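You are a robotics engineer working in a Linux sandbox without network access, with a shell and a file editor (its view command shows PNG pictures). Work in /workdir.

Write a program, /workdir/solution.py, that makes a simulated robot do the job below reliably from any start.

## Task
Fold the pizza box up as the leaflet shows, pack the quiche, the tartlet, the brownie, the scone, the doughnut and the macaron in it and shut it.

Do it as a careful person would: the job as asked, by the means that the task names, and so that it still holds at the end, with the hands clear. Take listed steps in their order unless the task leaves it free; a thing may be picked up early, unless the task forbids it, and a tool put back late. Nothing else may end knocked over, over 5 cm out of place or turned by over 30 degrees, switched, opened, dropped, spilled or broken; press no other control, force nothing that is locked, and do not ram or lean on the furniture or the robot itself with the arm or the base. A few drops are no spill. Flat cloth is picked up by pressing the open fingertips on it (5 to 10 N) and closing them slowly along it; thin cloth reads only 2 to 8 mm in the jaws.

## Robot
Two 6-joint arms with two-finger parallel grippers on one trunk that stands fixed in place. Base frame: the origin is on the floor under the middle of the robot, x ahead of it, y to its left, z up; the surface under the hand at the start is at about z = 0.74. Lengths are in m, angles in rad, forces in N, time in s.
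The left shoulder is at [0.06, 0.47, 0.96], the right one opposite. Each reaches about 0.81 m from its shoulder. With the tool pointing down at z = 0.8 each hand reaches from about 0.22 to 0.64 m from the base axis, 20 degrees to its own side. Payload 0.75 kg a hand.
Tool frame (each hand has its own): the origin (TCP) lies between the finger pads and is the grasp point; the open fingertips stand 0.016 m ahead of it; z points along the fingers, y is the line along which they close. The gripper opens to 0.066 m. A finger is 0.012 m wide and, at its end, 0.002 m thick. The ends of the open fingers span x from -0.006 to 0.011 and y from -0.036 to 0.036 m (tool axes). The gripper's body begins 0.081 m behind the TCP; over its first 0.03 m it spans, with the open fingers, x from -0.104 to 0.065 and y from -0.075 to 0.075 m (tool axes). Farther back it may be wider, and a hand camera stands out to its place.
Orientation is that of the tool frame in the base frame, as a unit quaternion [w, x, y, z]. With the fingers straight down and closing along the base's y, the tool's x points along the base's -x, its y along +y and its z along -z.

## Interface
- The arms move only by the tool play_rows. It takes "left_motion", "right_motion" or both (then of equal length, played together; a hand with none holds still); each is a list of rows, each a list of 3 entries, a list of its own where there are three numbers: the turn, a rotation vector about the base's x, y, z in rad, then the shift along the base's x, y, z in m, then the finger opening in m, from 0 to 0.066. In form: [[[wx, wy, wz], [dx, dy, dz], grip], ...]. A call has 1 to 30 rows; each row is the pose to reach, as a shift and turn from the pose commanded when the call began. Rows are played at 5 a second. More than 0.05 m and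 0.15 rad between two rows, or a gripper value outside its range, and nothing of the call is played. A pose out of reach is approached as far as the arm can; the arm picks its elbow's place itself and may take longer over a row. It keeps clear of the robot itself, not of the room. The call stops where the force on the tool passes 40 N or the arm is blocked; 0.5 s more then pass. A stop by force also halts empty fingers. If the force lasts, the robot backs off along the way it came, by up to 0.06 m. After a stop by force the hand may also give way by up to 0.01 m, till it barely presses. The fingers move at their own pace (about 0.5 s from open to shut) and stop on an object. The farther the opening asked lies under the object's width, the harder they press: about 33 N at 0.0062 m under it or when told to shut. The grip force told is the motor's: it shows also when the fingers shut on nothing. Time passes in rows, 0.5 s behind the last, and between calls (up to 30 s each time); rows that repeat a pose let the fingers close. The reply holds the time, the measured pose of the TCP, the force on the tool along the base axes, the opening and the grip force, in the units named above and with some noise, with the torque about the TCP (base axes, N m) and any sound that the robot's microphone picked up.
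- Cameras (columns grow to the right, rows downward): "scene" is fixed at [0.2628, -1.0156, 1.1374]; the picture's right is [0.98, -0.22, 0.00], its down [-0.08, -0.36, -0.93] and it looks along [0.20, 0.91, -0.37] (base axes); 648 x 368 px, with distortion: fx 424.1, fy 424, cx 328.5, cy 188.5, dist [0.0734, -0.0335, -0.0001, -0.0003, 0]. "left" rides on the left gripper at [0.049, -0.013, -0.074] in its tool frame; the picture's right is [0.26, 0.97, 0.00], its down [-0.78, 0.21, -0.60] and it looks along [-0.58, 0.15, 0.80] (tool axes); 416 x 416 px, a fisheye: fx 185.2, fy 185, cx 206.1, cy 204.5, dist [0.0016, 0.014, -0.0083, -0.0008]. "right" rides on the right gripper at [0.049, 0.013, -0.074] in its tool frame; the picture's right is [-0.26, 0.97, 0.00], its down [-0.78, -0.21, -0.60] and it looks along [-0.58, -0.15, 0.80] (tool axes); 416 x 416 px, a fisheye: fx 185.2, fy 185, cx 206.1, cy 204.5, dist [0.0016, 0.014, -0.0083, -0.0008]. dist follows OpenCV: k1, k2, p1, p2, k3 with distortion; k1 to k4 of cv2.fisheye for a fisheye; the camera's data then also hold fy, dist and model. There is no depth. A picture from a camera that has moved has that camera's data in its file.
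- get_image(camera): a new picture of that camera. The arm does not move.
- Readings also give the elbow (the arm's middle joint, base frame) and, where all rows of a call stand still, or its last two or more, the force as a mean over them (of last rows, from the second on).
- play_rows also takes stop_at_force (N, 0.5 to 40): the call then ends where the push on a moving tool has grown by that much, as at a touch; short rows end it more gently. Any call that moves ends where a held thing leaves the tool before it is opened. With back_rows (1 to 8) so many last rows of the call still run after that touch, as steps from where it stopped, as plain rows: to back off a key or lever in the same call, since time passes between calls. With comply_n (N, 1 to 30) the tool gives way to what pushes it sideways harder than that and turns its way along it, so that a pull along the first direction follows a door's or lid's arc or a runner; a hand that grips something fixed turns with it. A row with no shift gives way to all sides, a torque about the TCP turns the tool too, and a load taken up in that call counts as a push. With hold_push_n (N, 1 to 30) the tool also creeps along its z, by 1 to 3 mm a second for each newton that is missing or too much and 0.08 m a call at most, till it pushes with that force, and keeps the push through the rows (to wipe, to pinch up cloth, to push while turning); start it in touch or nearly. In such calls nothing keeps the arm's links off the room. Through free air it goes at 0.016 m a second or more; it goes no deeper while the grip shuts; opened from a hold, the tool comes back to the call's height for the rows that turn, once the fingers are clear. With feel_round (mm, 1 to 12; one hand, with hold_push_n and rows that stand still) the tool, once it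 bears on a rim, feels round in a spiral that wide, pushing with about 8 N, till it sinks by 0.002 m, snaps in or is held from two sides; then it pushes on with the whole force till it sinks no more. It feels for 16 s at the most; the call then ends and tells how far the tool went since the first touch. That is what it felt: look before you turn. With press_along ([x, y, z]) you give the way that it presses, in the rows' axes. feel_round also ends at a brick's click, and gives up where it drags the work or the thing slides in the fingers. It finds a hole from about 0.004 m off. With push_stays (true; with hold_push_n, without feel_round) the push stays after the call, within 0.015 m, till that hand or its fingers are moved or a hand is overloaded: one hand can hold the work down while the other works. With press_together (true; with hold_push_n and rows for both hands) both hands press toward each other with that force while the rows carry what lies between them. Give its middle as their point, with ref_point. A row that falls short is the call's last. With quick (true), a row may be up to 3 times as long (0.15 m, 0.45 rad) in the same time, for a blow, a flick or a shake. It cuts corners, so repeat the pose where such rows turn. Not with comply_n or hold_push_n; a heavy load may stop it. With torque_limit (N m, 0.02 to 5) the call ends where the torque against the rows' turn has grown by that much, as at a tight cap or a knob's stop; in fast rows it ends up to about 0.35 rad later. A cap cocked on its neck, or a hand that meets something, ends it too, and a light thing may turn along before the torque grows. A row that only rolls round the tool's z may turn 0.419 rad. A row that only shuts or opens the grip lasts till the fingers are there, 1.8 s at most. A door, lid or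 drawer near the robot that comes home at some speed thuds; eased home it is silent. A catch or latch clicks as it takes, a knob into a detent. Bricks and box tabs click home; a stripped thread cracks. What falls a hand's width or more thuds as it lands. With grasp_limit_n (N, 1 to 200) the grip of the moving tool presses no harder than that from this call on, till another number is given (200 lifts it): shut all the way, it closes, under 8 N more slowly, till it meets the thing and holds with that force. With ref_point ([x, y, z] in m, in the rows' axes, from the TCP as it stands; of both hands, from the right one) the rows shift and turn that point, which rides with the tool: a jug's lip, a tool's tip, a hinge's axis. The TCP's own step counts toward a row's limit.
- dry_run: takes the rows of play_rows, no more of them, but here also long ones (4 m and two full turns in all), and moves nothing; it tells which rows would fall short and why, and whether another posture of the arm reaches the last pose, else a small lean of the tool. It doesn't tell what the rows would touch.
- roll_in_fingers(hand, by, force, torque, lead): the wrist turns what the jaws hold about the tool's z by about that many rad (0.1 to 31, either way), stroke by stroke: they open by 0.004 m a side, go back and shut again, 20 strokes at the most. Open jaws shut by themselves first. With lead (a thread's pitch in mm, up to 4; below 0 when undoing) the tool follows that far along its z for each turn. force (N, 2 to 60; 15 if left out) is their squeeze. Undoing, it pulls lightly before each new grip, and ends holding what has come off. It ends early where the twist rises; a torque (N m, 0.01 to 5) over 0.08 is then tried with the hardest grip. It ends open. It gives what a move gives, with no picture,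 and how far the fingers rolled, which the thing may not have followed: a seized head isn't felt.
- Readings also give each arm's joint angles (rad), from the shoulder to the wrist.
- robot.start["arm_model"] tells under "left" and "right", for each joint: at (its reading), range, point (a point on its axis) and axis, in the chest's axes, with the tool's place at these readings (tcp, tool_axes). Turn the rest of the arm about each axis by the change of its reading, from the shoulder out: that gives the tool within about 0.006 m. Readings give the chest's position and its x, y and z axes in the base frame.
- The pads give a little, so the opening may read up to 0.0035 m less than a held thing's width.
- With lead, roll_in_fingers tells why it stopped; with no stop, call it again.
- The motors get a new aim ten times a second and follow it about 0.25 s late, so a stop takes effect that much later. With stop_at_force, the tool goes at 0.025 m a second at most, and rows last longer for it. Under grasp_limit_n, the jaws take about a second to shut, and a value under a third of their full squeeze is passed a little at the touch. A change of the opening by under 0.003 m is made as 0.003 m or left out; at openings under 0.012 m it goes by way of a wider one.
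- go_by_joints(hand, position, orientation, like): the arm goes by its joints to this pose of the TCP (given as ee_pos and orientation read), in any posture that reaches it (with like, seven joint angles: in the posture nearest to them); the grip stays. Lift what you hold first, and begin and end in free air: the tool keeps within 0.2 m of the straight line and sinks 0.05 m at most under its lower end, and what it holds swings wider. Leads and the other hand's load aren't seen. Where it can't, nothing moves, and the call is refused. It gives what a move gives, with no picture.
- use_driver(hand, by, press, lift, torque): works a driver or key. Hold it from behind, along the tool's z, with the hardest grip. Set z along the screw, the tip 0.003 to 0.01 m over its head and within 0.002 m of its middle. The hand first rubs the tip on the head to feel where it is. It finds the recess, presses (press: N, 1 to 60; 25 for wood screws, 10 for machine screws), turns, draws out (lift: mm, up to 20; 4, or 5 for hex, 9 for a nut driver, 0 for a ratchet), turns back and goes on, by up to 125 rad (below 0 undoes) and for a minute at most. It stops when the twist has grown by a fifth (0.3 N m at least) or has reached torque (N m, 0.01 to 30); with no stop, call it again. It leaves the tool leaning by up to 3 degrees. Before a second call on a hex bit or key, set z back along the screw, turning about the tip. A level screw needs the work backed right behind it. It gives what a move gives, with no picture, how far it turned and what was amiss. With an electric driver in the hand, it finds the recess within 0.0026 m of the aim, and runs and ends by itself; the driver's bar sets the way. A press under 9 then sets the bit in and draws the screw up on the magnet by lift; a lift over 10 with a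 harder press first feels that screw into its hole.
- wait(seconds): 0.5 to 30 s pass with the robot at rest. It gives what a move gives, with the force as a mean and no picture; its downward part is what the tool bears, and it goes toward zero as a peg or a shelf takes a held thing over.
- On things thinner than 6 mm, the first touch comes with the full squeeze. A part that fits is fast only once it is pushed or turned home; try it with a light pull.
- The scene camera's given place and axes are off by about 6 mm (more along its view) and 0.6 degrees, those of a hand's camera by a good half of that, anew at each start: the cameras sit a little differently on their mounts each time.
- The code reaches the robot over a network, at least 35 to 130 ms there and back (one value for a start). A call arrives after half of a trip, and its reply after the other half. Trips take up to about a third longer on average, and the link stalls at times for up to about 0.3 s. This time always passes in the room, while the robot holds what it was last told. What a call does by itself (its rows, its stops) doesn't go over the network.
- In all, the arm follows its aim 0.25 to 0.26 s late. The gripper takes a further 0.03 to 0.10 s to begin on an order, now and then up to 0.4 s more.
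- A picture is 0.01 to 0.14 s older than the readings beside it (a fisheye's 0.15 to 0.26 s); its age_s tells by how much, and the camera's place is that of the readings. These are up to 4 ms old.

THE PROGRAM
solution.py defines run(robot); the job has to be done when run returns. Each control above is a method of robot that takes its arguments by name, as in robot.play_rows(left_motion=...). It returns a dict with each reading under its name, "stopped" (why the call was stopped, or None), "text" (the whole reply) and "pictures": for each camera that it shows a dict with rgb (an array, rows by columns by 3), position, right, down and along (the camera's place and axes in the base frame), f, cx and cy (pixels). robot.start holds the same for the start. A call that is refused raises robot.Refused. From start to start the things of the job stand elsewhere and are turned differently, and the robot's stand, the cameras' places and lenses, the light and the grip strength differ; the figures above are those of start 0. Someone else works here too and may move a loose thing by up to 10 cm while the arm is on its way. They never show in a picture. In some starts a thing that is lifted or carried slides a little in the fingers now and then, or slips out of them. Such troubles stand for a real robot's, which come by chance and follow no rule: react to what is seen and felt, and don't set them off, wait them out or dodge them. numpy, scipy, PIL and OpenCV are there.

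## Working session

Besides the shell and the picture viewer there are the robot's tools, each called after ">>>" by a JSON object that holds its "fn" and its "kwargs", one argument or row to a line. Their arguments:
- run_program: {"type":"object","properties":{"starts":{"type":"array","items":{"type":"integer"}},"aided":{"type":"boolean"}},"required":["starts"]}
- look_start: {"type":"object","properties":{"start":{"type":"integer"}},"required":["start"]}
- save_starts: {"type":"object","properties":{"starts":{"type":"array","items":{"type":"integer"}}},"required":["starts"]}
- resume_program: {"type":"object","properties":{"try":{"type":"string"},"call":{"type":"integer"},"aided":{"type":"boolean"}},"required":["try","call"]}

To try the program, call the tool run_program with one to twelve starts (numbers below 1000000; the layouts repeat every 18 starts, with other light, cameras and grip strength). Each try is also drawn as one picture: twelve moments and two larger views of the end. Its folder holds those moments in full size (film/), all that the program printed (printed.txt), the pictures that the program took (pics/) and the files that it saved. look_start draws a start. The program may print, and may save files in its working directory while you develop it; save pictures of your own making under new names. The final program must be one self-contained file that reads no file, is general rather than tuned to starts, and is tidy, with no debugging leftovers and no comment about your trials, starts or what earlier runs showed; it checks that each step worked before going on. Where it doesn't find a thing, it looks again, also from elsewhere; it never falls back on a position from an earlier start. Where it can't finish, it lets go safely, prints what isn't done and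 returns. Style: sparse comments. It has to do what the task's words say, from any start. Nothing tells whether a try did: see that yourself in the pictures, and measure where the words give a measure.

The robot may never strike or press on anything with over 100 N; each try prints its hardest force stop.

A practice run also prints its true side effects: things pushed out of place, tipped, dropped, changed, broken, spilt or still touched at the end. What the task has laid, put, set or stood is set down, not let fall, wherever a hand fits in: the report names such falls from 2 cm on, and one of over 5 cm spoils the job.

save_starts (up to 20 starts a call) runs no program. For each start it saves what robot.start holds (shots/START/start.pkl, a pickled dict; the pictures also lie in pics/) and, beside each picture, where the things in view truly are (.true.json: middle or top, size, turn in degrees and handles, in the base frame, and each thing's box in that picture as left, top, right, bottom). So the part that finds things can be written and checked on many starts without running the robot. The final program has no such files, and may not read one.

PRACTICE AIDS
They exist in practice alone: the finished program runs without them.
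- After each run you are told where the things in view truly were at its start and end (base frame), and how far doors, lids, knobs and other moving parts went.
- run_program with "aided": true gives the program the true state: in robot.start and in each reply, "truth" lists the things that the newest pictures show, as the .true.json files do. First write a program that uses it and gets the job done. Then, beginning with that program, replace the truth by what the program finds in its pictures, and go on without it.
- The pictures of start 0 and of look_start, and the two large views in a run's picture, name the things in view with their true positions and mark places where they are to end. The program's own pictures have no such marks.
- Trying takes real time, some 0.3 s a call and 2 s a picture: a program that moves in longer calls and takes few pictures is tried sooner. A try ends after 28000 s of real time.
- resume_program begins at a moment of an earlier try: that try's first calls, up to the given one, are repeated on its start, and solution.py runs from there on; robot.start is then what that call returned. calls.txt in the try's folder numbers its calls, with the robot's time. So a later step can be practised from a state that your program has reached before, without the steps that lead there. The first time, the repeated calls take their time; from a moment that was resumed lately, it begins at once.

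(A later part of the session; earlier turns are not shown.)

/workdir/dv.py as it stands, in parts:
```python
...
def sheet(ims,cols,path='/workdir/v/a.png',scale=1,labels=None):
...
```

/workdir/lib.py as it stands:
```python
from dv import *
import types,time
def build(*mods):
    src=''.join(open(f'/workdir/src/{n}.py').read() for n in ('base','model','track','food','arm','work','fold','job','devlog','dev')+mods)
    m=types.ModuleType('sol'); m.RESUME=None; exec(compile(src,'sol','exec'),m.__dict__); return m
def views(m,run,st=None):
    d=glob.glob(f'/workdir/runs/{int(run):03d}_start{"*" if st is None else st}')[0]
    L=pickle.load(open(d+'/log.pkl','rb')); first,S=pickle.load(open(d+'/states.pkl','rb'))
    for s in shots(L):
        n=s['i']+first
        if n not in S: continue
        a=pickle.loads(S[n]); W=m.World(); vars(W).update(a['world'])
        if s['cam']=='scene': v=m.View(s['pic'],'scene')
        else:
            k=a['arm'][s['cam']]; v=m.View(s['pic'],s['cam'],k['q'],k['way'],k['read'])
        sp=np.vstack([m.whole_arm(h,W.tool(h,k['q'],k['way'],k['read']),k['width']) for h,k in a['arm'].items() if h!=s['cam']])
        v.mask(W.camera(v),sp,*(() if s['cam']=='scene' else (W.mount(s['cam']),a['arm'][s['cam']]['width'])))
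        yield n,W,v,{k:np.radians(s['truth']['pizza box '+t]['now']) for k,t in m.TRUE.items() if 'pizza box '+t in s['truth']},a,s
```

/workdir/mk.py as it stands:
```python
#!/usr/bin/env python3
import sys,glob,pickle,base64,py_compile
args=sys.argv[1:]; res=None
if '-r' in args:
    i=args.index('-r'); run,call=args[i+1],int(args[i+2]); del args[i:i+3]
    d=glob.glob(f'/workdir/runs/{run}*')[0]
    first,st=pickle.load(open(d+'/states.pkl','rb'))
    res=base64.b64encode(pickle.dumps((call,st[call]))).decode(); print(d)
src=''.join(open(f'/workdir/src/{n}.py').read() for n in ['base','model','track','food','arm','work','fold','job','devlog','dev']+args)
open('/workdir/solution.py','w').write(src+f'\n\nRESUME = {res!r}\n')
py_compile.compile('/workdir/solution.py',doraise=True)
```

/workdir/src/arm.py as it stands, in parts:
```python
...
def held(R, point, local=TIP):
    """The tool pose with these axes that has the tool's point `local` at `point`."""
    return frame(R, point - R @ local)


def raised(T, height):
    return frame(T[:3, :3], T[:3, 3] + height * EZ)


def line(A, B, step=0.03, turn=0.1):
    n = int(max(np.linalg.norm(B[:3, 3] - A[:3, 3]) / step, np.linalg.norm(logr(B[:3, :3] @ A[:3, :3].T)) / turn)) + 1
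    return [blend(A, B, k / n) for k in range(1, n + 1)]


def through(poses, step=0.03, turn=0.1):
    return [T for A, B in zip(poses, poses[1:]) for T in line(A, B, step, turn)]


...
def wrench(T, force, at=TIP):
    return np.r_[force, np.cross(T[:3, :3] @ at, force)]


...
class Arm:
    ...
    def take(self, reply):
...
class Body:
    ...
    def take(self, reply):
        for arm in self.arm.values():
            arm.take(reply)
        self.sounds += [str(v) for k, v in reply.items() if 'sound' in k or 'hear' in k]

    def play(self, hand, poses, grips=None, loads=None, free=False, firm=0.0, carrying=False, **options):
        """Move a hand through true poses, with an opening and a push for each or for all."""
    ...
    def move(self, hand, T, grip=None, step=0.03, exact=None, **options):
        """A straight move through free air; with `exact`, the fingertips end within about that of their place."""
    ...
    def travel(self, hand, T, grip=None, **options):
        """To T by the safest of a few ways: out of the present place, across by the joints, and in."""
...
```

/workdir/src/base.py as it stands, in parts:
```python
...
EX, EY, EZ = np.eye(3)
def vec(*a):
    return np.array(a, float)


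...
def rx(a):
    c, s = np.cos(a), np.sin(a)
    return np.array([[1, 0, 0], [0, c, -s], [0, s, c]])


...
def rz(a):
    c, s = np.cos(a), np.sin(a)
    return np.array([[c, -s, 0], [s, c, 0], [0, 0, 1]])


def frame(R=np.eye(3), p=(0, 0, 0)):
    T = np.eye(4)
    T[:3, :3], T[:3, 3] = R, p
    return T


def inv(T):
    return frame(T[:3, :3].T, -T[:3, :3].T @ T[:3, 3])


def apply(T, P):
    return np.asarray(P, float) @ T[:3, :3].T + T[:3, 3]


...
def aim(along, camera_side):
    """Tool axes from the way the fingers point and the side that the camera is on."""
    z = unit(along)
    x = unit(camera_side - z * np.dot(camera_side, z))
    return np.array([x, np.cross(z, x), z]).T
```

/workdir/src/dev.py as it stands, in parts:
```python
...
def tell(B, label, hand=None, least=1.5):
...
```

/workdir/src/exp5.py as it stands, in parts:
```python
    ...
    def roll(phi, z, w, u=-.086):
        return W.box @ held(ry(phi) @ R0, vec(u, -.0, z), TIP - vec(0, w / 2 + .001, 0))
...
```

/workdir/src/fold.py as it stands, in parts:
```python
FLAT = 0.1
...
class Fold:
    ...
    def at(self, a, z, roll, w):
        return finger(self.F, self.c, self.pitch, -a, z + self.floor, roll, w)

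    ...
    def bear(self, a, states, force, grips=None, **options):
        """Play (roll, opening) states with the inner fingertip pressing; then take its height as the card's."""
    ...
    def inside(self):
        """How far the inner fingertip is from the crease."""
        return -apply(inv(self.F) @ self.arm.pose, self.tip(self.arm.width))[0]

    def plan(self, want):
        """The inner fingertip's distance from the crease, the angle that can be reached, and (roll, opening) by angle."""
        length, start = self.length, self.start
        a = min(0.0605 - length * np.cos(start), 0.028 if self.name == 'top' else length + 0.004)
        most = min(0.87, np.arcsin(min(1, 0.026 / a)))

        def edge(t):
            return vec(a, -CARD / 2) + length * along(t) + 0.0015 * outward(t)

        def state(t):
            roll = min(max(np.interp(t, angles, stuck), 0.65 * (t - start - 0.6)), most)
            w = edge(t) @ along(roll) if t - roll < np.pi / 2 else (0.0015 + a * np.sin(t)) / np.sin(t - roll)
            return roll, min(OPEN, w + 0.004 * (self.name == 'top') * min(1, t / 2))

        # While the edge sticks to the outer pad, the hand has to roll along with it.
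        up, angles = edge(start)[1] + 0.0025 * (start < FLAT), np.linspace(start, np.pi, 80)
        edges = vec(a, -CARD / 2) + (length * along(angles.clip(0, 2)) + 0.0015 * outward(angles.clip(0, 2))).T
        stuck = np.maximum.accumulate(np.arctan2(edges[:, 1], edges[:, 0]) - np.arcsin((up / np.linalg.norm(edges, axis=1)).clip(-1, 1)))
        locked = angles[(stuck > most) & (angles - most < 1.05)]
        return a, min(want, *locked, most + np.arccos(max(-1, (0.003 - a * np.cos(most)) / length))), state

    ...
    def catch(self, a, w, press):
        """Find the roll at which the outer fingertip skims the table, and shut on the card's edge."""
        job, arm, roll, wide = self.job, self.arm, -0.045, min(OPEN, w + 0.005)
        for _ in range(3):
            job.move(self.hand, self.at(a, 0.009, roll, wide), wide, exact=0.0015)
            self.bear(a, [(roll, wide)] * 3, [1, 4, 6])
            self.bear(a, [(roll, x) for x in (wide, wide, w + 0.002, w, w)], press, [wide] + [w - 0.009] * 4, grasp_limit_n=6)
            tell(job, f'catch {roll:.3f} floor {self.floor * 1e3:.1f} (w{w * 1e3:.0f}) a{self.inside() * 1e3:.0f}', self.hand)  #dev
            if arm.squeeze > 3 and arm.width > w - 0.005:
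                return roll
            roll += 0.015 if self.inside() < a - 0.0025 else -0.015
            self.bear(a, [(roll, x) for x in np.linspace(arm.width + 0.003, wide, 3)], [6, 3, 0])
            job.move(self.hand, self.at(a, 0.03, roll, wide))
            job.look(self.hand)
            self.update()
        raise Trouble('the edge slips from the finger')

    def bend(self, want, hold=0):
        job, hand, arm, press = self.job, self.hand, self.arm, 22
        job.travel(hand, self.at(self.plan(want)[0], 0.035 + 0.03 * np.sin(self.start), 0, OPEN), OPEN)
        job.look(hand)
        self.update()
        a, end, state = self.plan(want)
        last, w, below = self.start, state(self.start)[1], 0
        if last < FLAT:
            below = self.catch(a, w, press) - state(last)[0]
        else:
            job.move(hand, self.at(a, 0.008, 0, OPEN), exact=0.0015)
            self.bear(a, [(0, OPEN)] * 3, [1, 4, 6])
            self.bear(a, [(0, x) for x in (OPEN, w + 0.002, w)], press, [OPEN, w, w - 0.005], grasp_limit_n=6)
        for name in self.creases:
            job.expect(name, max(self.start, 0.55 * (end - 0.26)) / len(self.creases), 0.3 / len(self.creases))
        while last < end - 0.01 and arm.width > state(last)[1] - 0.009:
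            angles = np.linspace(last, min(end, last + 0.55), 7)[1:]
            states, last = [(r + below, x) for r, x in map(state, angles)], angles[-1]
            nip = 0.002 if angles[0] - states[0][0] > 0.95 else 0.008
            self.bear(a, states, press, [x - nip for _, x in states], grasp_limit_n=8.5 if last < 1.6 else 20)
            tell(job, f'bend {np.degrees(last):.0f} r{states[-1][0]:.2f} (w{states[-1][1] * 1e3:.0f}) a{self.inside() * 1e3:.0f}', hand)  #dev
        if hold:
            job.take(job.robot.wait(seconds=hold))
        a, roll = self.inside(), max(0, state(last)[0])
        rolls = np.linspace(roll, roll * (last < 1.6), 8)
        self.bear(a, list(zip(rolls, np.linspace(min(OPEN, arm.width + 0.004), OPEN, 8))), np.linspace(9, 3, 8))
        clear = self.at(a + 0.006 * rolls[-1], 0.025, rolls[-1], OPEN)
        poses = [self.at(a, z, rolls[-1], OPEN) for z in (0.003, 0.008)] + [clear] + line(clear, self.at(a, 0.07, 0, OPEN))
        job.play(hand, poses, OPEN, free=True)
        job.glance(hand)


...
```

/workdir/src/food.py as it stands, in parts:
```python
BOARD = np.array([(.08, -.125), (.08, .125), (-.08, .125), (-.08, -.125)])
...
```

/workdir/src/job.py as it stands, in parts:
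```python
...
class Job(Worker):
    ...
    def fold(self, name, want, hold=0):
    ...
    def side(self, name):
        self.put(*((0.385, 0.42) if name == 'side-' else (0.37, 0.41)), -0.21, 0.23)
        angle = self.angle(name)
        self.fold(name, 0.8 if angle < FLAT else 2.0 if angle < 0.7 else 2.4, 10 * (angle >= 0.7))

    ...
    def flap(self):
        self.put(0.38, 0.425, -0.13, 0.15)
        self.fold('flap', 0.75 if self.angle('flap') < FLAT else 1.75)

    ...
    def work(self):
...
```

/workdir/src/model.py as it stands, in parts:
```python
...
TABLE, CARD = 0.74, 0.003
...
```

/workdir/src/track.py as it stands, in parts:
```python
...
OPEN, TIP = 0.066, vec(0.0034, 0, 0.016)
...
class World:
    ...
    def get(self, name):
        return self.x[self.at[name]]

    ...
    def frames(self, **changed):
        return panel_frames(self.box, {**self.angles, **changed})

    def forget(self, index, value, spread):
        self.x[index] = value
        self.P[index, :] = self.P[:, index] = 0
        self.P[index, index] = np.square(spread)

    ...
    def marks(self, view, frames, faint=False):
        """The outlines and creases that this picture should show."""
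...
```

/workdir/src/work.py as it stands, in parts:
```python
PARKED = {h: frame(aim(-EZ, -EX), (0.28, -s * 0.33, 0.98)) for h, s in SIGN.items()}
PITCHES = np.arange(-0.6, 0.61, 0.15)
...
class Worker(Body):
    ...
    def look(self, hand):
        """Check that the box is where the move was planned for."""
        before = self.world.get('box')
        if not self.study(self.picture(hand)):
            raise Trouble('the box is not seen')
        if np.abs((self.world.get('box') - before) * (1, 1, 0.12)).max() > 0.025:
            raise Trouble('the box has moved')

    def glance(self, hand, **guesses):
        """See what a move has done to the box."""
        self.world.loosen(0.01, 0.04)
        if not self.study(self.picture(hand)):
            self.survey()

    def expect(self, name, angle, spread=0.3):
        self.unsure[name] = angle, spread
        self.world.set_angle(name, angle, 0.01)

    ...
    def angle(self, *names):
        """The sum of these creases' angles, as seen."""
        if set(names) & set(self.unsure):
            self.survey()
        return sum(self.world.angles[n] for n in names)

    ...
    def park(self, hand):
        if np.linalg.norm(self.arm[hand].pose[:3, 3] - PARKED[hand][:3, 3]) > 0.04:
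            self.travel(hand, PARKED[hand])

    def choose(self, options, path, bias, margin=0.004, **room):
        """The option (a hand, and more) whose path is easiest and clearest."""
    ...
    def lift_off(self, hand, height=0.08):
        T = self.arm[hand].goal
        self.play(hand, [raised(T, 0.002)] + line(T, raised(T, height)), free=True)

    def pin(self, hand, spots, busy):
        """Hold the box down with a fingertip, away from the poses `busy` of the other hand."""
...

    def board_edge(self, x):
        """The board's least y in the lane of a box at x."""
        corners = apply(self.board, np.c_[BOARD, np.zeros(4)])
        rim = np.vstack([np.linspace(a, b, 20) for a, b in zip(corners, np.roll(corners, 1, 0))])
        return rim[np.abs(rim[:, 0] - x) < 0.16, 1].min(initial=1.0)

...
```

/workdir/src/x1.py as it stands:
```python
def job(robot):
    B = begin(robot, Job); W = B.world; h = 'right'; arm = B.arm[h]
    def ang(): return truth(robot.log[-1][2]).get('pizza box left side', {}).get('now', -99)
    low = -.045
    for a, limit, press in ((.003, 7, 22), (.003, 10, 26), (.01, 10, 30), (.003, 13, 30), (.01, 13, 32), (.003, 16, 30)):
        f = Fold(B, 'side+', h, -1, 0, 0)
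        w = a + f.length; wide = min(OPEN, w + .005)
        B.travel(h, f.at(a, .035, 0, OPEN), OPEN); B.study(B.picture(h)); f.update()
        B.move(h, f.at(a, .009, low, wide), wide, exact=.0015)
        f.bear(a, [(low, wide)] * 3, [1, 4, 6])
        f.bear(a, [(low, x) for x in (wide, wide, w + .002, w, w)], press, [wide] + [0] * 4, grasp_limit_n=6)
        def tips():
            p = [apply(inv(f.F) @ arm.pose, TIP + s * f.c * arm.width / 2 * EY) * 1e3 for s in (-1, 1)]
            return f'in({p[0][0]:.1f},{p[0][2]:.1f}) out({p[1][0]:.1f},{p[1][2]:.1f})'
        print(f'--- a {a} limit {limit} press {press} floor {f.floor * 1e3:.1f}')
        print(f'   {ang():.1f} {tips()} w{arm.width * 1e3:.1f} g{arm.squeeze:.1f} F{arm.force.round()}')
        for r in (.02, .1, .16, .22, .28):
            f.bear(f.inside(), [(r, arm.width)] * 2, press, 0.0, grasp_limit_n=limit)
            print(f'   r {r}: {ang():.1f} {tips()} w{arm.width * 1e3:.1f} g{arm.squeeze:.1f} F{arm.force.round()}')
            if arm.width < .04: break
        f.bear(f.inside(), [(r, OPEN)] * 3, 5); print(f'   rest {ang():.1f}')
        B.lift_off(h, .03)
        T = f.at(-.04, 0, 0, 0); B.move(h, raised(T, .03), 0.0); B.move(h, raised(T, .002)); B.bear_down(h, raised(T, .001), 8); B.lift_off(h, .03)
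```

```bash
cd /workdir; cat runs/054*/log.txt | cut -c1-140
```

```text
281 look r 0.84/80 e(-4,26,4): s-=77 box(412,-241,741,-19,t0)
--- a 0.003 limit 7 press 22 floor -0.1
   0.7 in(1.1,1.4) out(50.1,-0.7) w49.1 g7.2 F[ 6.  2. 12.]
   r 0.02: 4.4 in(0.4,1.5) out(49.5,2.4) w49.1 g6.9 F[ 4.  2. 14.]
   r 0.1: 8.9 in(0.5,1.3) out(49.1,6.1) w48.8 g6.5 F[ 6.  3. 13.]
   r 0.16: 12.3 in(0.9,1.6) out(48.9,9.2) w48.6 g6.4 F[ 5.  2. 13.]
   r 0.22: 15.3 in(1.0,1.7) out(48.4,12.2) w48.6 g5.8 F[ 5.  4. 13.]
   r 0.28: 0.1 in(3.9,1.5) out(31.4,9.2) w28.6 g0.0 F[ 0.  1. 13.]
   rest 0.3
300 look r 0.85/78 e(-4,24,4): box(417,-241,741,-19,t0)
--- a 0.003 limit 10 press 26 floor -0.6
   1.2 in(-2.2,0.9) out(49.1,-1.0) w51.3 g6.5 F[ 6.  2. 14.]
   r 0.02: 5.0 in(-2.3,1.0) out(48.7,2.3) w51.0 g9.1 F[ 5.  1. 14.]
   r 0.1: 9.5 in(-2.4,0.8) out(48.2,5.9) w50.8 g8.6 F[ 6.  2. 16.]
   r 0.16: 13.0 in(-2.3,1.3) out(47.9,9.3) w50.8 g9.1 F[ 5.  1. 15.]
   r 0.22: 16.6 in(-1.9,1.3) out(47.4,12.4) w50.6 g8.0 F[ 6.  1. 15.]
   r 0.28: 20.1 in(-1.6,1.3) out(46.8,15.4) w50.4 g9.6 F[ 6.  2. 16.]
   rest 4.1
318 look r 0.84/80 e(-5,23,4): s+=4
--- a 0.01 limit 10 press 30 floor -0.9
   4.4 in(-10.8,0.6) out(47.5,-1.8) w58.3 g5.5 F[ 6.  2. 15.]
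   r 0.02: 9.1 in(-11.1,0.5) out(47.0,2.0) w58.1 g8.7 F[ 6.  3. 18.]
   r 0.1: 14.3 in(-11.1,0.8) out(46.2,6.5) w57.6 g7.5 F[ 8.  3. 16.]
   r 0.16: 18.2 in(-11.0,0.8) out(45.7,9.9) w57.4 g9.5 F[ 8.  3. 16.]
   r 0.22: 22.0 in(-11.4,0.9) out(44.5,13.2) w57.2 g8.7 F[ 8.  4. 16.]
   r 0.28: 26.1 in(-11.0,1.1) out(43.8,16.8) w57.0 g7.9 F[ 7.  2. 16.]
   rest 6.5
336 look r 0.83/82 e(-7,23,5) [s+~0 !]: s+=6 box(426,-239,741,-21,t0)
--- a 0.003 limit 13 press 30 floor -1.9
   6.3 in(-1.3,-0.4) out(47.4,-2.4) w48.8 g5.9 F[ 5.  0. 19.]
   r 0.02: 10.1 in(-2.0,-0.1) out(46.4,0.9) w48.4 g12.7 F[ 5.  2. 20.]
   r 0.1: 14.7 in(-1.4,0.0) out(46.7,5.0) w48.4 g11.9 F[ 6.  2. 18.]
   r 0.16: 18.0 in(-0.9,0.2) out(46.8,8.0) w48.4 g11.6 F[ 6.  3. 18.]
   r 0.22: 21.6 in(-0.7,0.2) out(46.3,11.0) w48.2 g10.7 F[ 7.  3. 18.]
   r 0.28: 24.6 in(-0.2,0.4) out(45.9,13.7) w48.0 g10.9 F[ 7.  2. 19.]
   rest 7.1
354 look r 0.85/83 e(-8,23,4) [s+~0 !]: box(432,-239,741,-21,t0)
--- a 0.01 limit 13 press 32 floor -2.1
   7.1 in(-11.2,-0.6) out(47.4,-3.3) w58.7 g6.7 F[ 7.  3. 16.]
   r 0.02: 12.0 in(-10.9,-0.9) out(47.4,0.7) w58.3 g12.3 F[ 5.  3. 20.]
   r 0.1: 17.5 in(-10.5,-0.7) out(47.2,5.5) w58.1 g11.2 F[ 5.  1. 20.]
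   r 0.16: 21.4 in(-9.8,-0.2) out(47.0,9.3) w57.6 g13.1 F[ 8.  1. 19.]
   r 0.22: 25.1 in(-9.4,-0.1) out(46.6,12.5) w57.4 g11.5 F[ 8.  3. 18.]
   r 0.28: 29.2 in(-9.2,0.1) out(45.6,15.8) w57.0 g9.9 F[ 7.  2. 19.]
   rest 8.5
374 look r 0.83/82 e(-9,24,4) [s+~0 !]: box(437,-239,741,-22,t0)
--- a 0.003 limit 16 press 30 floor -3.2
   7.7 in(-2.6,-1.7) out(48.4,-3.7) w51.0 g7.0 F[ 7.  2. 16.]
   r 0.02: 12.1 in(-1.6,-1.4) out(46.8,-0.0) w48.4 g16.0 F[ 6.  3. 18.]
   r 0.1: 16.4 in(-0.4,-1.6) out(46.8,3.7) w47.5 g15.6 F[ 6.  2. 17.]
   r 0.16: 19.6 in(0.1,-1.4) out(46.7,6.4) w47.3 g14.7 F[ 7.  2. 18.]
   r 0.22: 22.6 in(0.6,-1.1) out(46.7,9.4) w47.3 g15.0 F[ 8.  2. 17.]
   r 0.28: 25.9 in(0.9,-0.7) out(46.4,12.4) w47.3 g14.5 F[ 8.  2. 19.]
   rest 9.0
```

```bash
cd /workdir; python3 - <<'E'
p='src/work.py'; s=open(p).read()
s=s[:s.index('    def board_edge')]+'''    def board_edge(self, x, lane):
        """The board's least y within `lane` of x."""
        corners = apply(self.board, np.c_[BOARD, np.zeros(4)])
        rim = np.vstack([np.linspace(a, b, 20) for a, b in zip(corners, np.roll(corners, 1, 0))])
        return rim[np.abs(rim[:, 0] - x) < lane, 1].min(initial=1.0)

    def put(self, near, far, y, room):
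        """See that the box is between two x, at y but `room` short of the board, and square if it has a wall to turn it by."""
        for _ in range(3):
            x0, y0, yaw = self.world.get('box')
            walls = [n for n in ('side-', 'side+') if self.angle(n) > 1.15]
            x, turn = np.clip(x0, near + 0.005, far - 0.005), 0 if walls else yaw
            y1 = min(y, self.board_edge(x, 0.16 + 0.1 * abs(turn)) - room - 0.04 * abs(turn))
            if near - 0.007 < x0 < far + 0.007 and -0.025 < y0 - y1 < 0.02 and abs(yaw - turn) < 0.1:
                return
            stops = [(x0, min(y0, y1), yaw), (x, min(y0, y1), turn), (x, y1, turn)]
            boxes = [frame(rz(a), (x, y, TABLE + CARD / 2)) for x, y, a in stops]
            self.park('left')
            self.pull(walls, boxes) if walls else self.drag(boxes)
            self.world.forget(self.world.at['box'], stops[-1], (0.02, 0.02, 0.1))
            tell(self, f'put at {np.round(stops[-1], 3)}', 'right')  #dev
            self.glance('right')

    def drag(self, boxes):
        """Slide the flat blank through these poses under a fingertip."""
        self.pin('right', [(np.clip(0.36 - boxes[0][0, 3], -0.02, 0.04), 0)], [PARKED['left']])
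        hold = inv(self.world.box) @ self.arm['right'].goal
        poses = through([box @ hold for box in [self.world.box] + boxes], 0.012)
        self.play('right', poses, loads=[wrench(T, -12 * EZ) for T in poses])
        self.lift_off('right')

    def pull(self, walls, boxes):
        """Slide the box through these poses by one of its side walls."""
        def path(hand, wall, c, pitch):
            u = (0.0965 + 0.04 * np.cos(self.world.angles[wall])) * (1 if wall == 'side+' else -1)
            hold = held(rx(pitch) @ aim(-EZ, c * EY), vec(u, 0, 0.028))
            return [raised(self.world.box @ hold, 0.05)] + [box @ hold for box in [self.world.box] + boxes]

        how = self.choose(product(['right'], walls, (-1, 1), PITCHES), path, lambda *k: abs(k[3]), margin=-1)
        self.travel('right', path(*how)[0], 0.04)
        self.look('right')
        poses = path(*how)[1:]
        self.move('right', poses[0])
        self.play('right', poses[:1] * 3, 0.0, grasp_limit_n=20)
        self.play('right', through(poses, 0.01, 0.04), free=True)
        self.play('right', poses[-1:] * 3 + line(poses[-1], raised(poses[-1], 0.07)), 0.04)
'''
open(p,'w').write(s)
p='src/fold.py'; s=open(p).read()
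s=s.replace("press, [wide] + [w - 0.009] * 4, grasp_limit_n=6)","press, [wide] + [0] * 4, grasp_limit_n=6)")
s=s.replace("if arm.squeeze > 3 and arm.width > w - 0.005:","if arm.squeeze > 3 and arm.width > self.length - 0.003:")
s=s.replace("self.job, self.hand, self.arm, 22","self.job, self.hand, self.arm, 27")
old=s[s.index("        last, w, below = self.start"):s.index("        a, roll = self.inside(), max(0, state(last)[0])")]
new='''        last, w, below, flat = self.start, state(self.start)[1], 0, self.start < FLAT
        if flat:
            below = self.catch(a, w, press) - state(last)[0]
            a, end, state = self.plan(want, np.clip(self.inside(), 0.002, a))
        else:
            job.move(hand, self.at(a, 0.008, 0, OPEN), exact=0.0015)
            self.bear(a, [(0, OPEN)] * 3, [1, 4, 6])
            self.bear(a, [(0, x) for x in (OPEN, w + 0.002, w)], press, [OPEN, w, w - 0.005], grasp_limit_n=6)
        for name in self.creases:
            job.expect(name, max(self.start, 0.55 * (end - 0.26)) / len(self.creases), 0.3 / len(self.creases))
        while last < end - 0.01 and arm.width > state(last)[1] - 0.011:
            angles = np.linspace(last, min(end, last + 0.55), 7)[1:]
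            states, last = [(r + below, x) for r, x in map(state, angles)], angles[-1]
            nip = 0.002 if angles[0] - states[0][0] > 0.95 else 0.014 if flat else 0.008
            self.bear(a, states, press, [x - nip for _, x in states], grasp_limit_n=20 if last > 1.6 else 12 if flat else 9)
            tell(job, f'bend {np.degrees(last):.0f} r{states[-1][0]:.2f} (w{states[-1][1] * 1e3:.0f}) a{self.inside() * 1e3:.0f}', hand)  #dev
        if hold and last > 2.2:
            job.take(job.robot.wait(seconds=hold))
'''
s=s.replace(old,new)
s=s.replace("def plan(self, want):","def plan(self, want, a=None):").replace("        a = min(0.0605 - length","        a = a or min(0.0605 - length")
open(p,'w').write(s)
p='src/job.py'; s=open(p).read()
s=s.replace('''        angle = self.angle(name)
        self.fold(name, 0.8 if angle < FLAT else 2.0 if angle < 0.7 else 2.4, 10 * (angle >= 0.7))''','''        self.fold(name, 2.5, 10)''')
s=s.replace('''        angle = self.angle(name)
        self.fold(name, 0.75 if angle < FLAT else 2.0 if angle < 0.6 else 3.1)''','''        self.fold(name, 3.1)''')
s=s.replace("self.fold('flap', 0.75 if self.angle('flap') < FLAT else 1.75)","self.fold('flap', 1.75)")
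open(p,'w').write(s)
p='src/dev.py'; s=open(p).read()
s=s.replace("[-8:]","[-4:]")
open(p,'w').write(s)
E
./mk.py main
```

```text
(no output)
```

>>> {"fn": "run_program", "kwargs": {
  "starts": [3],
  "aided": true
}}

```text
start 3: the program ran to its end; ended at 430 s after 300 calls; force stops 0; side effects: tartbox inner is still touched; picture: runs/055_start3/film.png
truly, at the start (base frame, m): pizza box middle [0.416, -0.166, 0.741], turned 151.0 degrees; quiche middle [0.541, 0.125, 0.759], turned 76.0 degrees; pizza box inside top [0.415, -0.168, 0.743], turned 151.0 degrees; tartlet middle [0.561, 0.205, 0.759], turned 76.0 degrees; brownie middle [0.461, 0.145, 0.76], turned 76.0 degrees; scone middle [0.481, 0.225, 0.763], turned 76.0 degrees; doughnut middle [0.382, 0.165, 0.761], turned 76.0 degrees; macaron middle [0.402, 0.245, 0.761], turned 76.0 degrees; pizza box right side middle [0.309, -0.107, 0.741], turned to 0.0 degrees (shut 90.0, open 0.0); pizza box right front ear middle [0.371, 0.004, 0.741], turned to 0.0 degrees (shut 90.0, open 0.0); pizza box right back ear middle [0.248, -0.218, 0.741], turned to 0.0 degrees (shut 90.0, open 0.0); pizza box front wall middle [0.477, -0.055, 0.741], turned to -0.0 degrees (shut 90.0, open 0.0); pizza box wall top middle [0.49, -0.03, 0.741], turned to -0.0 degrees (shut 90.0, open 0.0); pastry board middle [0.471, 0.185, 0.745], turned 76.0 degrees; pizza box inner wall middle [0.504, -0.006, 0.741], turned to 0.0 degrees (shut 90.0, open 0.0); pizza box back wall middle [0.354, -0.277, 0.741], turned to -0.0 degrees (shut 90.0, open 0.0)
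truly, at the end (base frame, m): pizza box middle [0.375, -0.21, 0.742], turned 179.0 degrees; quiche middle [0.541, 0.125, 0.759], turned 76.0 degrees; pizza box inside top [0.375, -0.212, 0.743], turned 179.0 degrees; tartlet middle [0.561, 0.205, 0.759], turned 76.0 degrees; brownie middle [0.461, 0.145, 0.76], turned 76.0 degrees; scone middle [0.481, 0.225, 0.763], turned 76.0 degrees; doughnut middle [0.382, 0.165, 0.761], turned 76.0 degrees; macaron middle [0.402, 0.245, 0.761], turned 76.0 degrees; pizza box inner wall middle [0.379, -0.027, 0.741], turned to -0.0 degrees (shut 90.0, open 0.0); pizza box wall top middle [0.378, -0.055, 0.742], turned to -0.0 degrees (shut 90.0, open 0.0); pizza box front wall middle [0.377, -0.084, 0.742], turned to -0.0 degrees (shut 90.0, open 0.0); pizza box right front ear middle [0.275, -0.081, 0.766], turned to -0.9 degrees (shut 90.0, open 0.0); pizza box left front ear middle [0.451, -0.114, 0.773], turned to 90.2 degrees (shut 90.0, open 0.0); pizza box right side middle [0.272, -0.208, 0.766], turned to 76.8 degrees (shut 90.0, open 0.0); pastry board middle [0.471, 0.185, 0.745], turned 76.0 degrees; pizza box left side middle [0.477, -0.213, 0.766], turned to 75.9 degrees (shut 90.0, open 0.0)
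truly, parts that move: pizza box right side turns from 90 (shut) to 0 (open) degrees: 0 at the start, 0 to 132.5 on the way, 76.8 at the end; pizza box right front ear turns from 90 (shut) to 0 (open) degrees: 0 at the start, -1.2 to 0 on the way, -0.9 at the end; pizza box right back ear turns from 90 (shut) to 0 (open) degrees: 0 at the start, -1.2 to 172 on the way, 89.8 at the end; pizza box front wall turns from 90 (shut) to 0 (open) degrees: -0 at the start, -0 to 0.5 on the way, -0 at the end; pizza box wall top turns from 90 (shut) to 0 (open) degrees: -0 at the start, -0.1 to 0.1 on the way, -0 at the end; pizza box inner wall turns from 90 (shut) to 0 (open) degrees: 0 at the start, 0 to 0.1 on the way, -0 at the end; pizza box back wall turns from 90 (shut) to 0 (open) degrees: -0 at the start, -0.5 to 0.2 on the way, 0 at the end; pizza box left side turns from 90 (shut) to 0 (open) degrees: 0 at the start, 0 to 128.3 on the way, 75.9 at the end
295 calls, cpu 41
front ear-: row 1 (row 1: the arm would meet the other arm; short by 0.017 m and 0.035 rad)
looking again: row 1 (row 1: the arm would meet the other arm; short by 0.026 m and 0.035 rad)
looking again: row 1 (row 1: the arm would meet the other arm; short by 0.025 m and 0.035 rad)
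Traceback (most recent call last):
  File "solution.py", line 1762, in run
    job(robot)
    ~~~^^^^^^^
  File "solution.py", line 1773, in job
    B.work()
    ~~~~~~^^
  File "solution.py", line 1635, in work
    self.attempt(name, lambda: self.angle(name) > 1.42, partial(self.ear, name))
    ~~~~~~~~~~~~^^^^^^^^^^^^^^^^^^^^^^^^^^^^^^^^^^^^^^^^^^^^^^^^^^^^^^^^^^^^^^^^
  File "solution.py", line 1147, in attempt
    raise Failed(what)
<run_path>.Failed: front ear-
```

```bash
cd /workdir; grep -v "^[0-9]* look . [0-9./]* e([-0-9,]*):$" runs/055*/log.txt | cut -c1-150 | head -130
```

```text
0 look s 0.92/229 e(-5,-0,-0): box(416,-166,741,-29,t0)
0 == side-:
  chose right [-0.02  0.  ] 0.2 cost 0.10 strain 0.00
7 pinned: r(-1,1,-1) w0 g24 F(-3,-3,13)
9 put at [ 0.413 -0.21  -0.519]: box(408,-203,741,-29,t0) r(-1,1,-1) w0 g24 F(-1,-0,-2)
  chose right 1 0.0 0 cost 0.10 strain 0.10
16 catch -0.045 floor -0.9 (w61) a7: r(-3,-1,0) w59 g13 F(-5,-4,31)
17 bend 32 r0.44 (w55) a7: s-=2 box(405,-202,741,-29,t0) r(6,-0,-2) w42 g0 F(2,0,20)
20 look r 0.94/134 e(6,6,0) [s-~3 lead 1]:
23 look r 0.79/191 e(8,5,0) [s-~5 lead 3]:
23 == side-:
  chose right 1 0.0 0 cost 0.10 strain 0.10
31 catch -0.045 floor 0.1 (w61) a5: r(-5,-0,-2) w57 g9 F(-2,1,24)
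32 bend 35 r0.46 (w53) a6: s-=36 r(1,-0,1) w54 g8 F(-2,-0,24)
33 bend 61 r0.87 (w51) a-1: s-=54 r(-4,-1,-1) w46 g10 F(-3,0,24)
36 look r 0.94/123 e(7,6,-0) [s-~21 lead 5]: s-=23
36 == side-:
  chose right 1 0.0 -0.03 cost 0.09 strain 0.00
45 bend 53 r0.42 (w57) a14: s-=55 box(402,-202,741,-28,t0) r(1,2,-0) w53 g6 F(2,2,19)
46 bend 84 r0.87 (w50) a4: s-=74 r(-8,-0,-3) w42 g6 F(-2,4,18)
48 bend 86 r0.87 (w49) a5: box(405,-205,741,-28,t0) r(-7,-1,-3) w42 g6 F(-5,1,11)
51 look r 0.92/135 e(7,4,-0) [s-~36 lead 37]: s-=39
51 == side-:
  chose right 1 0.0 -0.03 cost 0.63 strain 0.14
60 bend 68 r0.36 (w53) a18: s-=71 r(1,3,-1) w45 g0 F(2,3,19)
61 bend 100 r0.71 (w42) a16: s-=102 r(-1,2,-3) w32 g0 F(2,4,18)
62 bend 131 r0.87 (w21) a13: s-=126 r(-6,2,-0) w17 g0 F(-3,4,23)
63 bend 143 r0.87 (w14) a12: s-=132 r(-7,1,-1) w10 g0 F(-3,4,22)
67 look r 0.85/128 e(2,6,-0) [s-~80 lead 24]: s-=77 box(407,-209,741,-29,t0)
67 == side+:
  chose right side- -1 0.0 cost 0.00 strain 0.00
74 put at [ 0.405 -0.21   0.   ]: box(395,-218,741,-1,t0) r(0,-0,-2) w40 g0 F(0,-1,-1)
  chose right -1 0.0 0.03 cost 0.70 strain 0.61
84 catch -0.045 floor -1.0 (w61) a11: r(1,-1,-3) w63 g7 F(5,3,18)
85 bend 32 r0.41 (w59) a10: s+=5 r(-5,0,-3) w44 g0 F(0,-2,21)
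88 look r 0.86/82 e(9,6,1) [s+~8 lead 1]:
94 look r 0.95/180 e(8,6,0) [s+~5 lead 22]:
94 == side+:
  chose right -1 0.0 0.03 cost 0.65 strain 0.56
101 catch -0.045 floor -1.6 (w61) a10: r(1,-3,-3) w60 g7 F(6,3,16)
102 bend 37 r0.41 (w57) a10: s+=36 r(1,-3,1) w57 g8 F(3,3,20)
103 bend 67 r0.87 (w53) a4: s+=55 box(389,-219,741,-1,t0) r(3,-3,2) w46 g10 F(7,4,22)
106 look r 0.85/76 e(10,7,0) [s+~27 lead 16]: s+=24
106 == side+:
  chose right -1 -0.15 0 cost 0.43 strain 0.32
116 bend 56 r0.41 (w56) a13: s+=55 r(1,-2,-1) w52 g7 F(6,3,16)
117 bend 88 r0.84 (w48) a12: s+=82 r(3,-2,2) w44 g5 F(4,2,24)
118 bend 92 r0.87 (w47) a12: s+=76 box(378,-219,741,-2,t0) r(2,-5,-2) w41 g10 F(7,2,22)
121 look r 0.81/77 e(10,7,-0) [s+~40 lead 50]: s+=40
121 == side+:
  chose right -1 -0.15 0.03 cost 0.53 strain 0.34
132 bend 71 r0.34 (w53) a19: s+=68 r(0,-1,-2) w46 g0 F(6,4,15)
133 bend 103 r0.67 (w39) a18: s+=103 r(1,-0,-0) w29 g0 F(4,2,21)
134 bend 134 r0.79 (w17) a22: s+=128 box(373,-221,741,-3,t0) r(0,-3,-2) w13 g0 F(5,3,20)
135 bend 143 r0.79 (w15) a22: r(1,-3,-1) w13 g0 F(3,2,23)
139 look r 0.80/131 e(23,6,-0) [s+~104 lead 9 !]: s+=76
139 == back ear-:
  chose right -1 0.0 0 cost 0.02 strain 0.02
  chose left [-0.04  0.19] 0.4 cost 0.10 strain 0.00
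145 look l 0.89/221 e(13,18,1) [s+~104 !]:
148 pinned: l(-2,4,-8) w0 g24 F(-1,1,6)
151 look r 0.54/119 0.62/121 0.57/119 e(2,9,1):
155 ear 44: s-=79 be-=42 r(1,-1,1) w44 g0 F(-1,-2,1)
156 ear 108: s-=85 be-=118 box(377,-218,742,-1,t0) r(1,-0,1) w51 g0 F(-1,-2,1)
157 ear 172: s-=81 be-=172 box(373,-219,742,-2,t0) r(1,-0,2) w10 g7 F(2,-1,0)
160 look r 0.76/144 e(7,10,1) [be-~86 lead 4]: s-=77 be-=90 box(376,-219,741,-1,t0)
160 == back ear+:
  chose right -1 0.0 0 cost 0.00 strain 0.00
  chose left [-0.04  0.19] 0.3 cost 0.02 strain 0.02
167 look l 0.94/169 e(7,12,1) [s+~103 !]:
169 pinned: l(-1,4,-8) w0 g24 F(0,-0,9)
174 ear 44: s+=79 be+=42 r(2,-7,-1) w44 g0 F(3,-1,-2)
175 ear 108: s+=83 be+=114 box(373,-219,742,-2,t0) r(0,-2,0) w49 g0 F(1,-1,1)
176 ear 172: be+=172 r(0,-3,1) w10 g14 F(-4,-2,1)
179 look r 0.79/166 e(6,12,1) [be+~90 lead 4]: s+=75 be+=90 box(369,-219,742,-3,t0)
179 == front ear+:
  chose right side- -1 0.0 cost 0.00 strain 0.00
188 put at [ 0.39 -0.21  0.  ]: box(373,-217,741,0,t0) r(1,-3,0) w40 g0 F(-1,-0,-2)
  chose right side- -1 0.0 cost 0.00 strain 0.00
196 put at [ 0.39 -0.21  0.  ]: r(2,-1,0) w40 g0 F(-1,-0,-2)
  chose right side- -1 0.0 cost 0.00 strain 0.00
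204 put at [ 0.39 -0.21  0.  ]: box(377,-220,742,-1,t0) r(1,1,1) w40 g0 F(-1,1,-1)
  chose right 1 0.3 -0.15 cost 0.81 strain 0.34
  chose left [-0.04  0.19] 0.4 cost 0.10 strain 0.00
212 pinned: l(-3,4,-7) w0 g24 F(-1,0,11)
217 ear 44: s+=92 fe+=43 r(-1,2,-3) w44 g0 F(4,4,-1)
218 ear 108: fe+=102 box(369,-222,742,-3,t0) r(-0,7,4) w49 g0 F(4,5,2)
219 ear 172: s+=83 fe+=172 r(-4,5,1) w11 g11 F(-6,-2,5)
222 look r 0.94/212 e(2,11,1) [fe+~80 lead 0 !]: s+=76 fe+=90
227 look r 0.93/132 e(4,11,0) [fe+~93 lead 11]:
227 == front ear-:
  chose right side- -1 0.0 cost 0.00 strain 0.00
234 put at [ 0.39 -0.21  0.  ]: box(376,-219,741,-2,t0) r(2,0,1) w40 g0 F(-1,-0,-1)
  chose right -1 0.0 0 cost 0.00 strain 0.00
  chose left [-0.04  0.19] 0.4 cost 1.79 strain 0.00
244 pinned: l(-3,5,-8) w0 g24 F(0,-1,8)
front ear-: row 1 (row 1: the arm would meet the other arm; short by 0.01 m and 0.0 rad)
looking again: row 1 (row 1: the arm would meet the other arm; short by 0.014 m and 0.035 rad)
looking again: row 1 (row 1: the arm would meet the other arm; short by 0.031 m and 0.052 rad)
249 == front ear-:
travel cost left 2.25 1 1
  chose right -1 0.0 0 cost 0.00 strain 0.00
  chose left [-0.04  0.19] 0.4 cost 1.79 strain 0.00
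256 look l 0.86/192 e(4,11,1): box(375,-214,742,-1,t0)
260 pinned: l(-2,5,-9) w0 g25 F(2,1,4)
front ear-: row 1 (row 1: the arm would meet the other arm; short by 0.021 m and 0.0 rad)
looking again: row 1 (row 1: the arm would meet the other arm; short by 0.022 m and 0.017 rad)
looking again: row 1 (row 1: the arm would meet the other arm; short by 0.024 m and 0.035 rad)
266 == front ear-: box(375,-210,742,-1,t0)
travel cost left 1.92 1 1
  chose right -1 0.0 0 cost 0.00 strain 0.00
  chose left [-0.04  0.19] 0.4 cost 1.79 strain 0.00
275 pinned: l(-2,4,-7) w0 g24 F(1,-1,7)
front ear-: row 1 (row 1: the arm would meet the other arm; short by 0.016 m and 0.0 rad)
looking again: row 1 (row 1: the arm would meet the other arm; short by 0.011 m and 0.035 rad)
looking again: row 1 (row 1: the arm would meet the other arm; short by 0.03 m and 0.052 rad)
280 == front ear-:
travel cost left 2.23 1 1
refused
front ear-: row 1 (row 1: the arm would meet the other arm; short by 0.016 m and 0.035 rad)
looking again: row 1 (row 1: the arm would meet the other arm; short by 0.025 m and 0.035 rad)
looking again: row 1 (row 1: the arm would meet the other arm; short by 0.027 m and 0.035 rad)
283 == front ear-:
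travel cost left 2.38 1 1
refused
front ear-: row 1 (row 1: the arm would meet the other arm; short by 0.016 m and 0.035 rad)
looking again: row 1 (row 1: the arm would meet the other arm; short by 0.024 m and 0.035 rad)
looking again: row 1 (row 1: the arm would meet the other arm; short by 0.026 m and 0.035 rad)
286 == front ear-:
travel cost left 2.42 1 1
```

```bash
cd /workdir; cat > t14.py <<'E'
from lib import *
m=build()
ims=[];lab=[]
for arg in sys.argv[1:]:
    run,call=arg.split(':'); run,_,st=run.partition('/')
    for n,W,v,T,a,s in views(m,run,st or None):
        if n==int(call):
            C,(p,pts,uv,nn,g,t,cr,free)=W.marks(v,W.frames(),True)
            im=cv2.resize(np.clip(v.cam['rgb']*1.25,0,255).astype(np.uint8),None,fx=1.5,fy=1.5,interpolation=cv2.INTER_CUBIC).copy()
            e=cv2.Canny(cv2.resize(v.robot*255,None,fx=1.5,fy=1.5),50,100)>0; im[e]=(255,0,0)
            for (x,y),f in zip(uv*1.5+.25,free): cv2.circle(im,(int(x),int(y)),1,(0,255,0) if f else (0,0,255),-1)
            ims.append(im[:520]);lab.append(arg)
sheet(ims,2,labels=lab)
E
python3 t14.py 55:139 55:151
```

```text
(no output)
```

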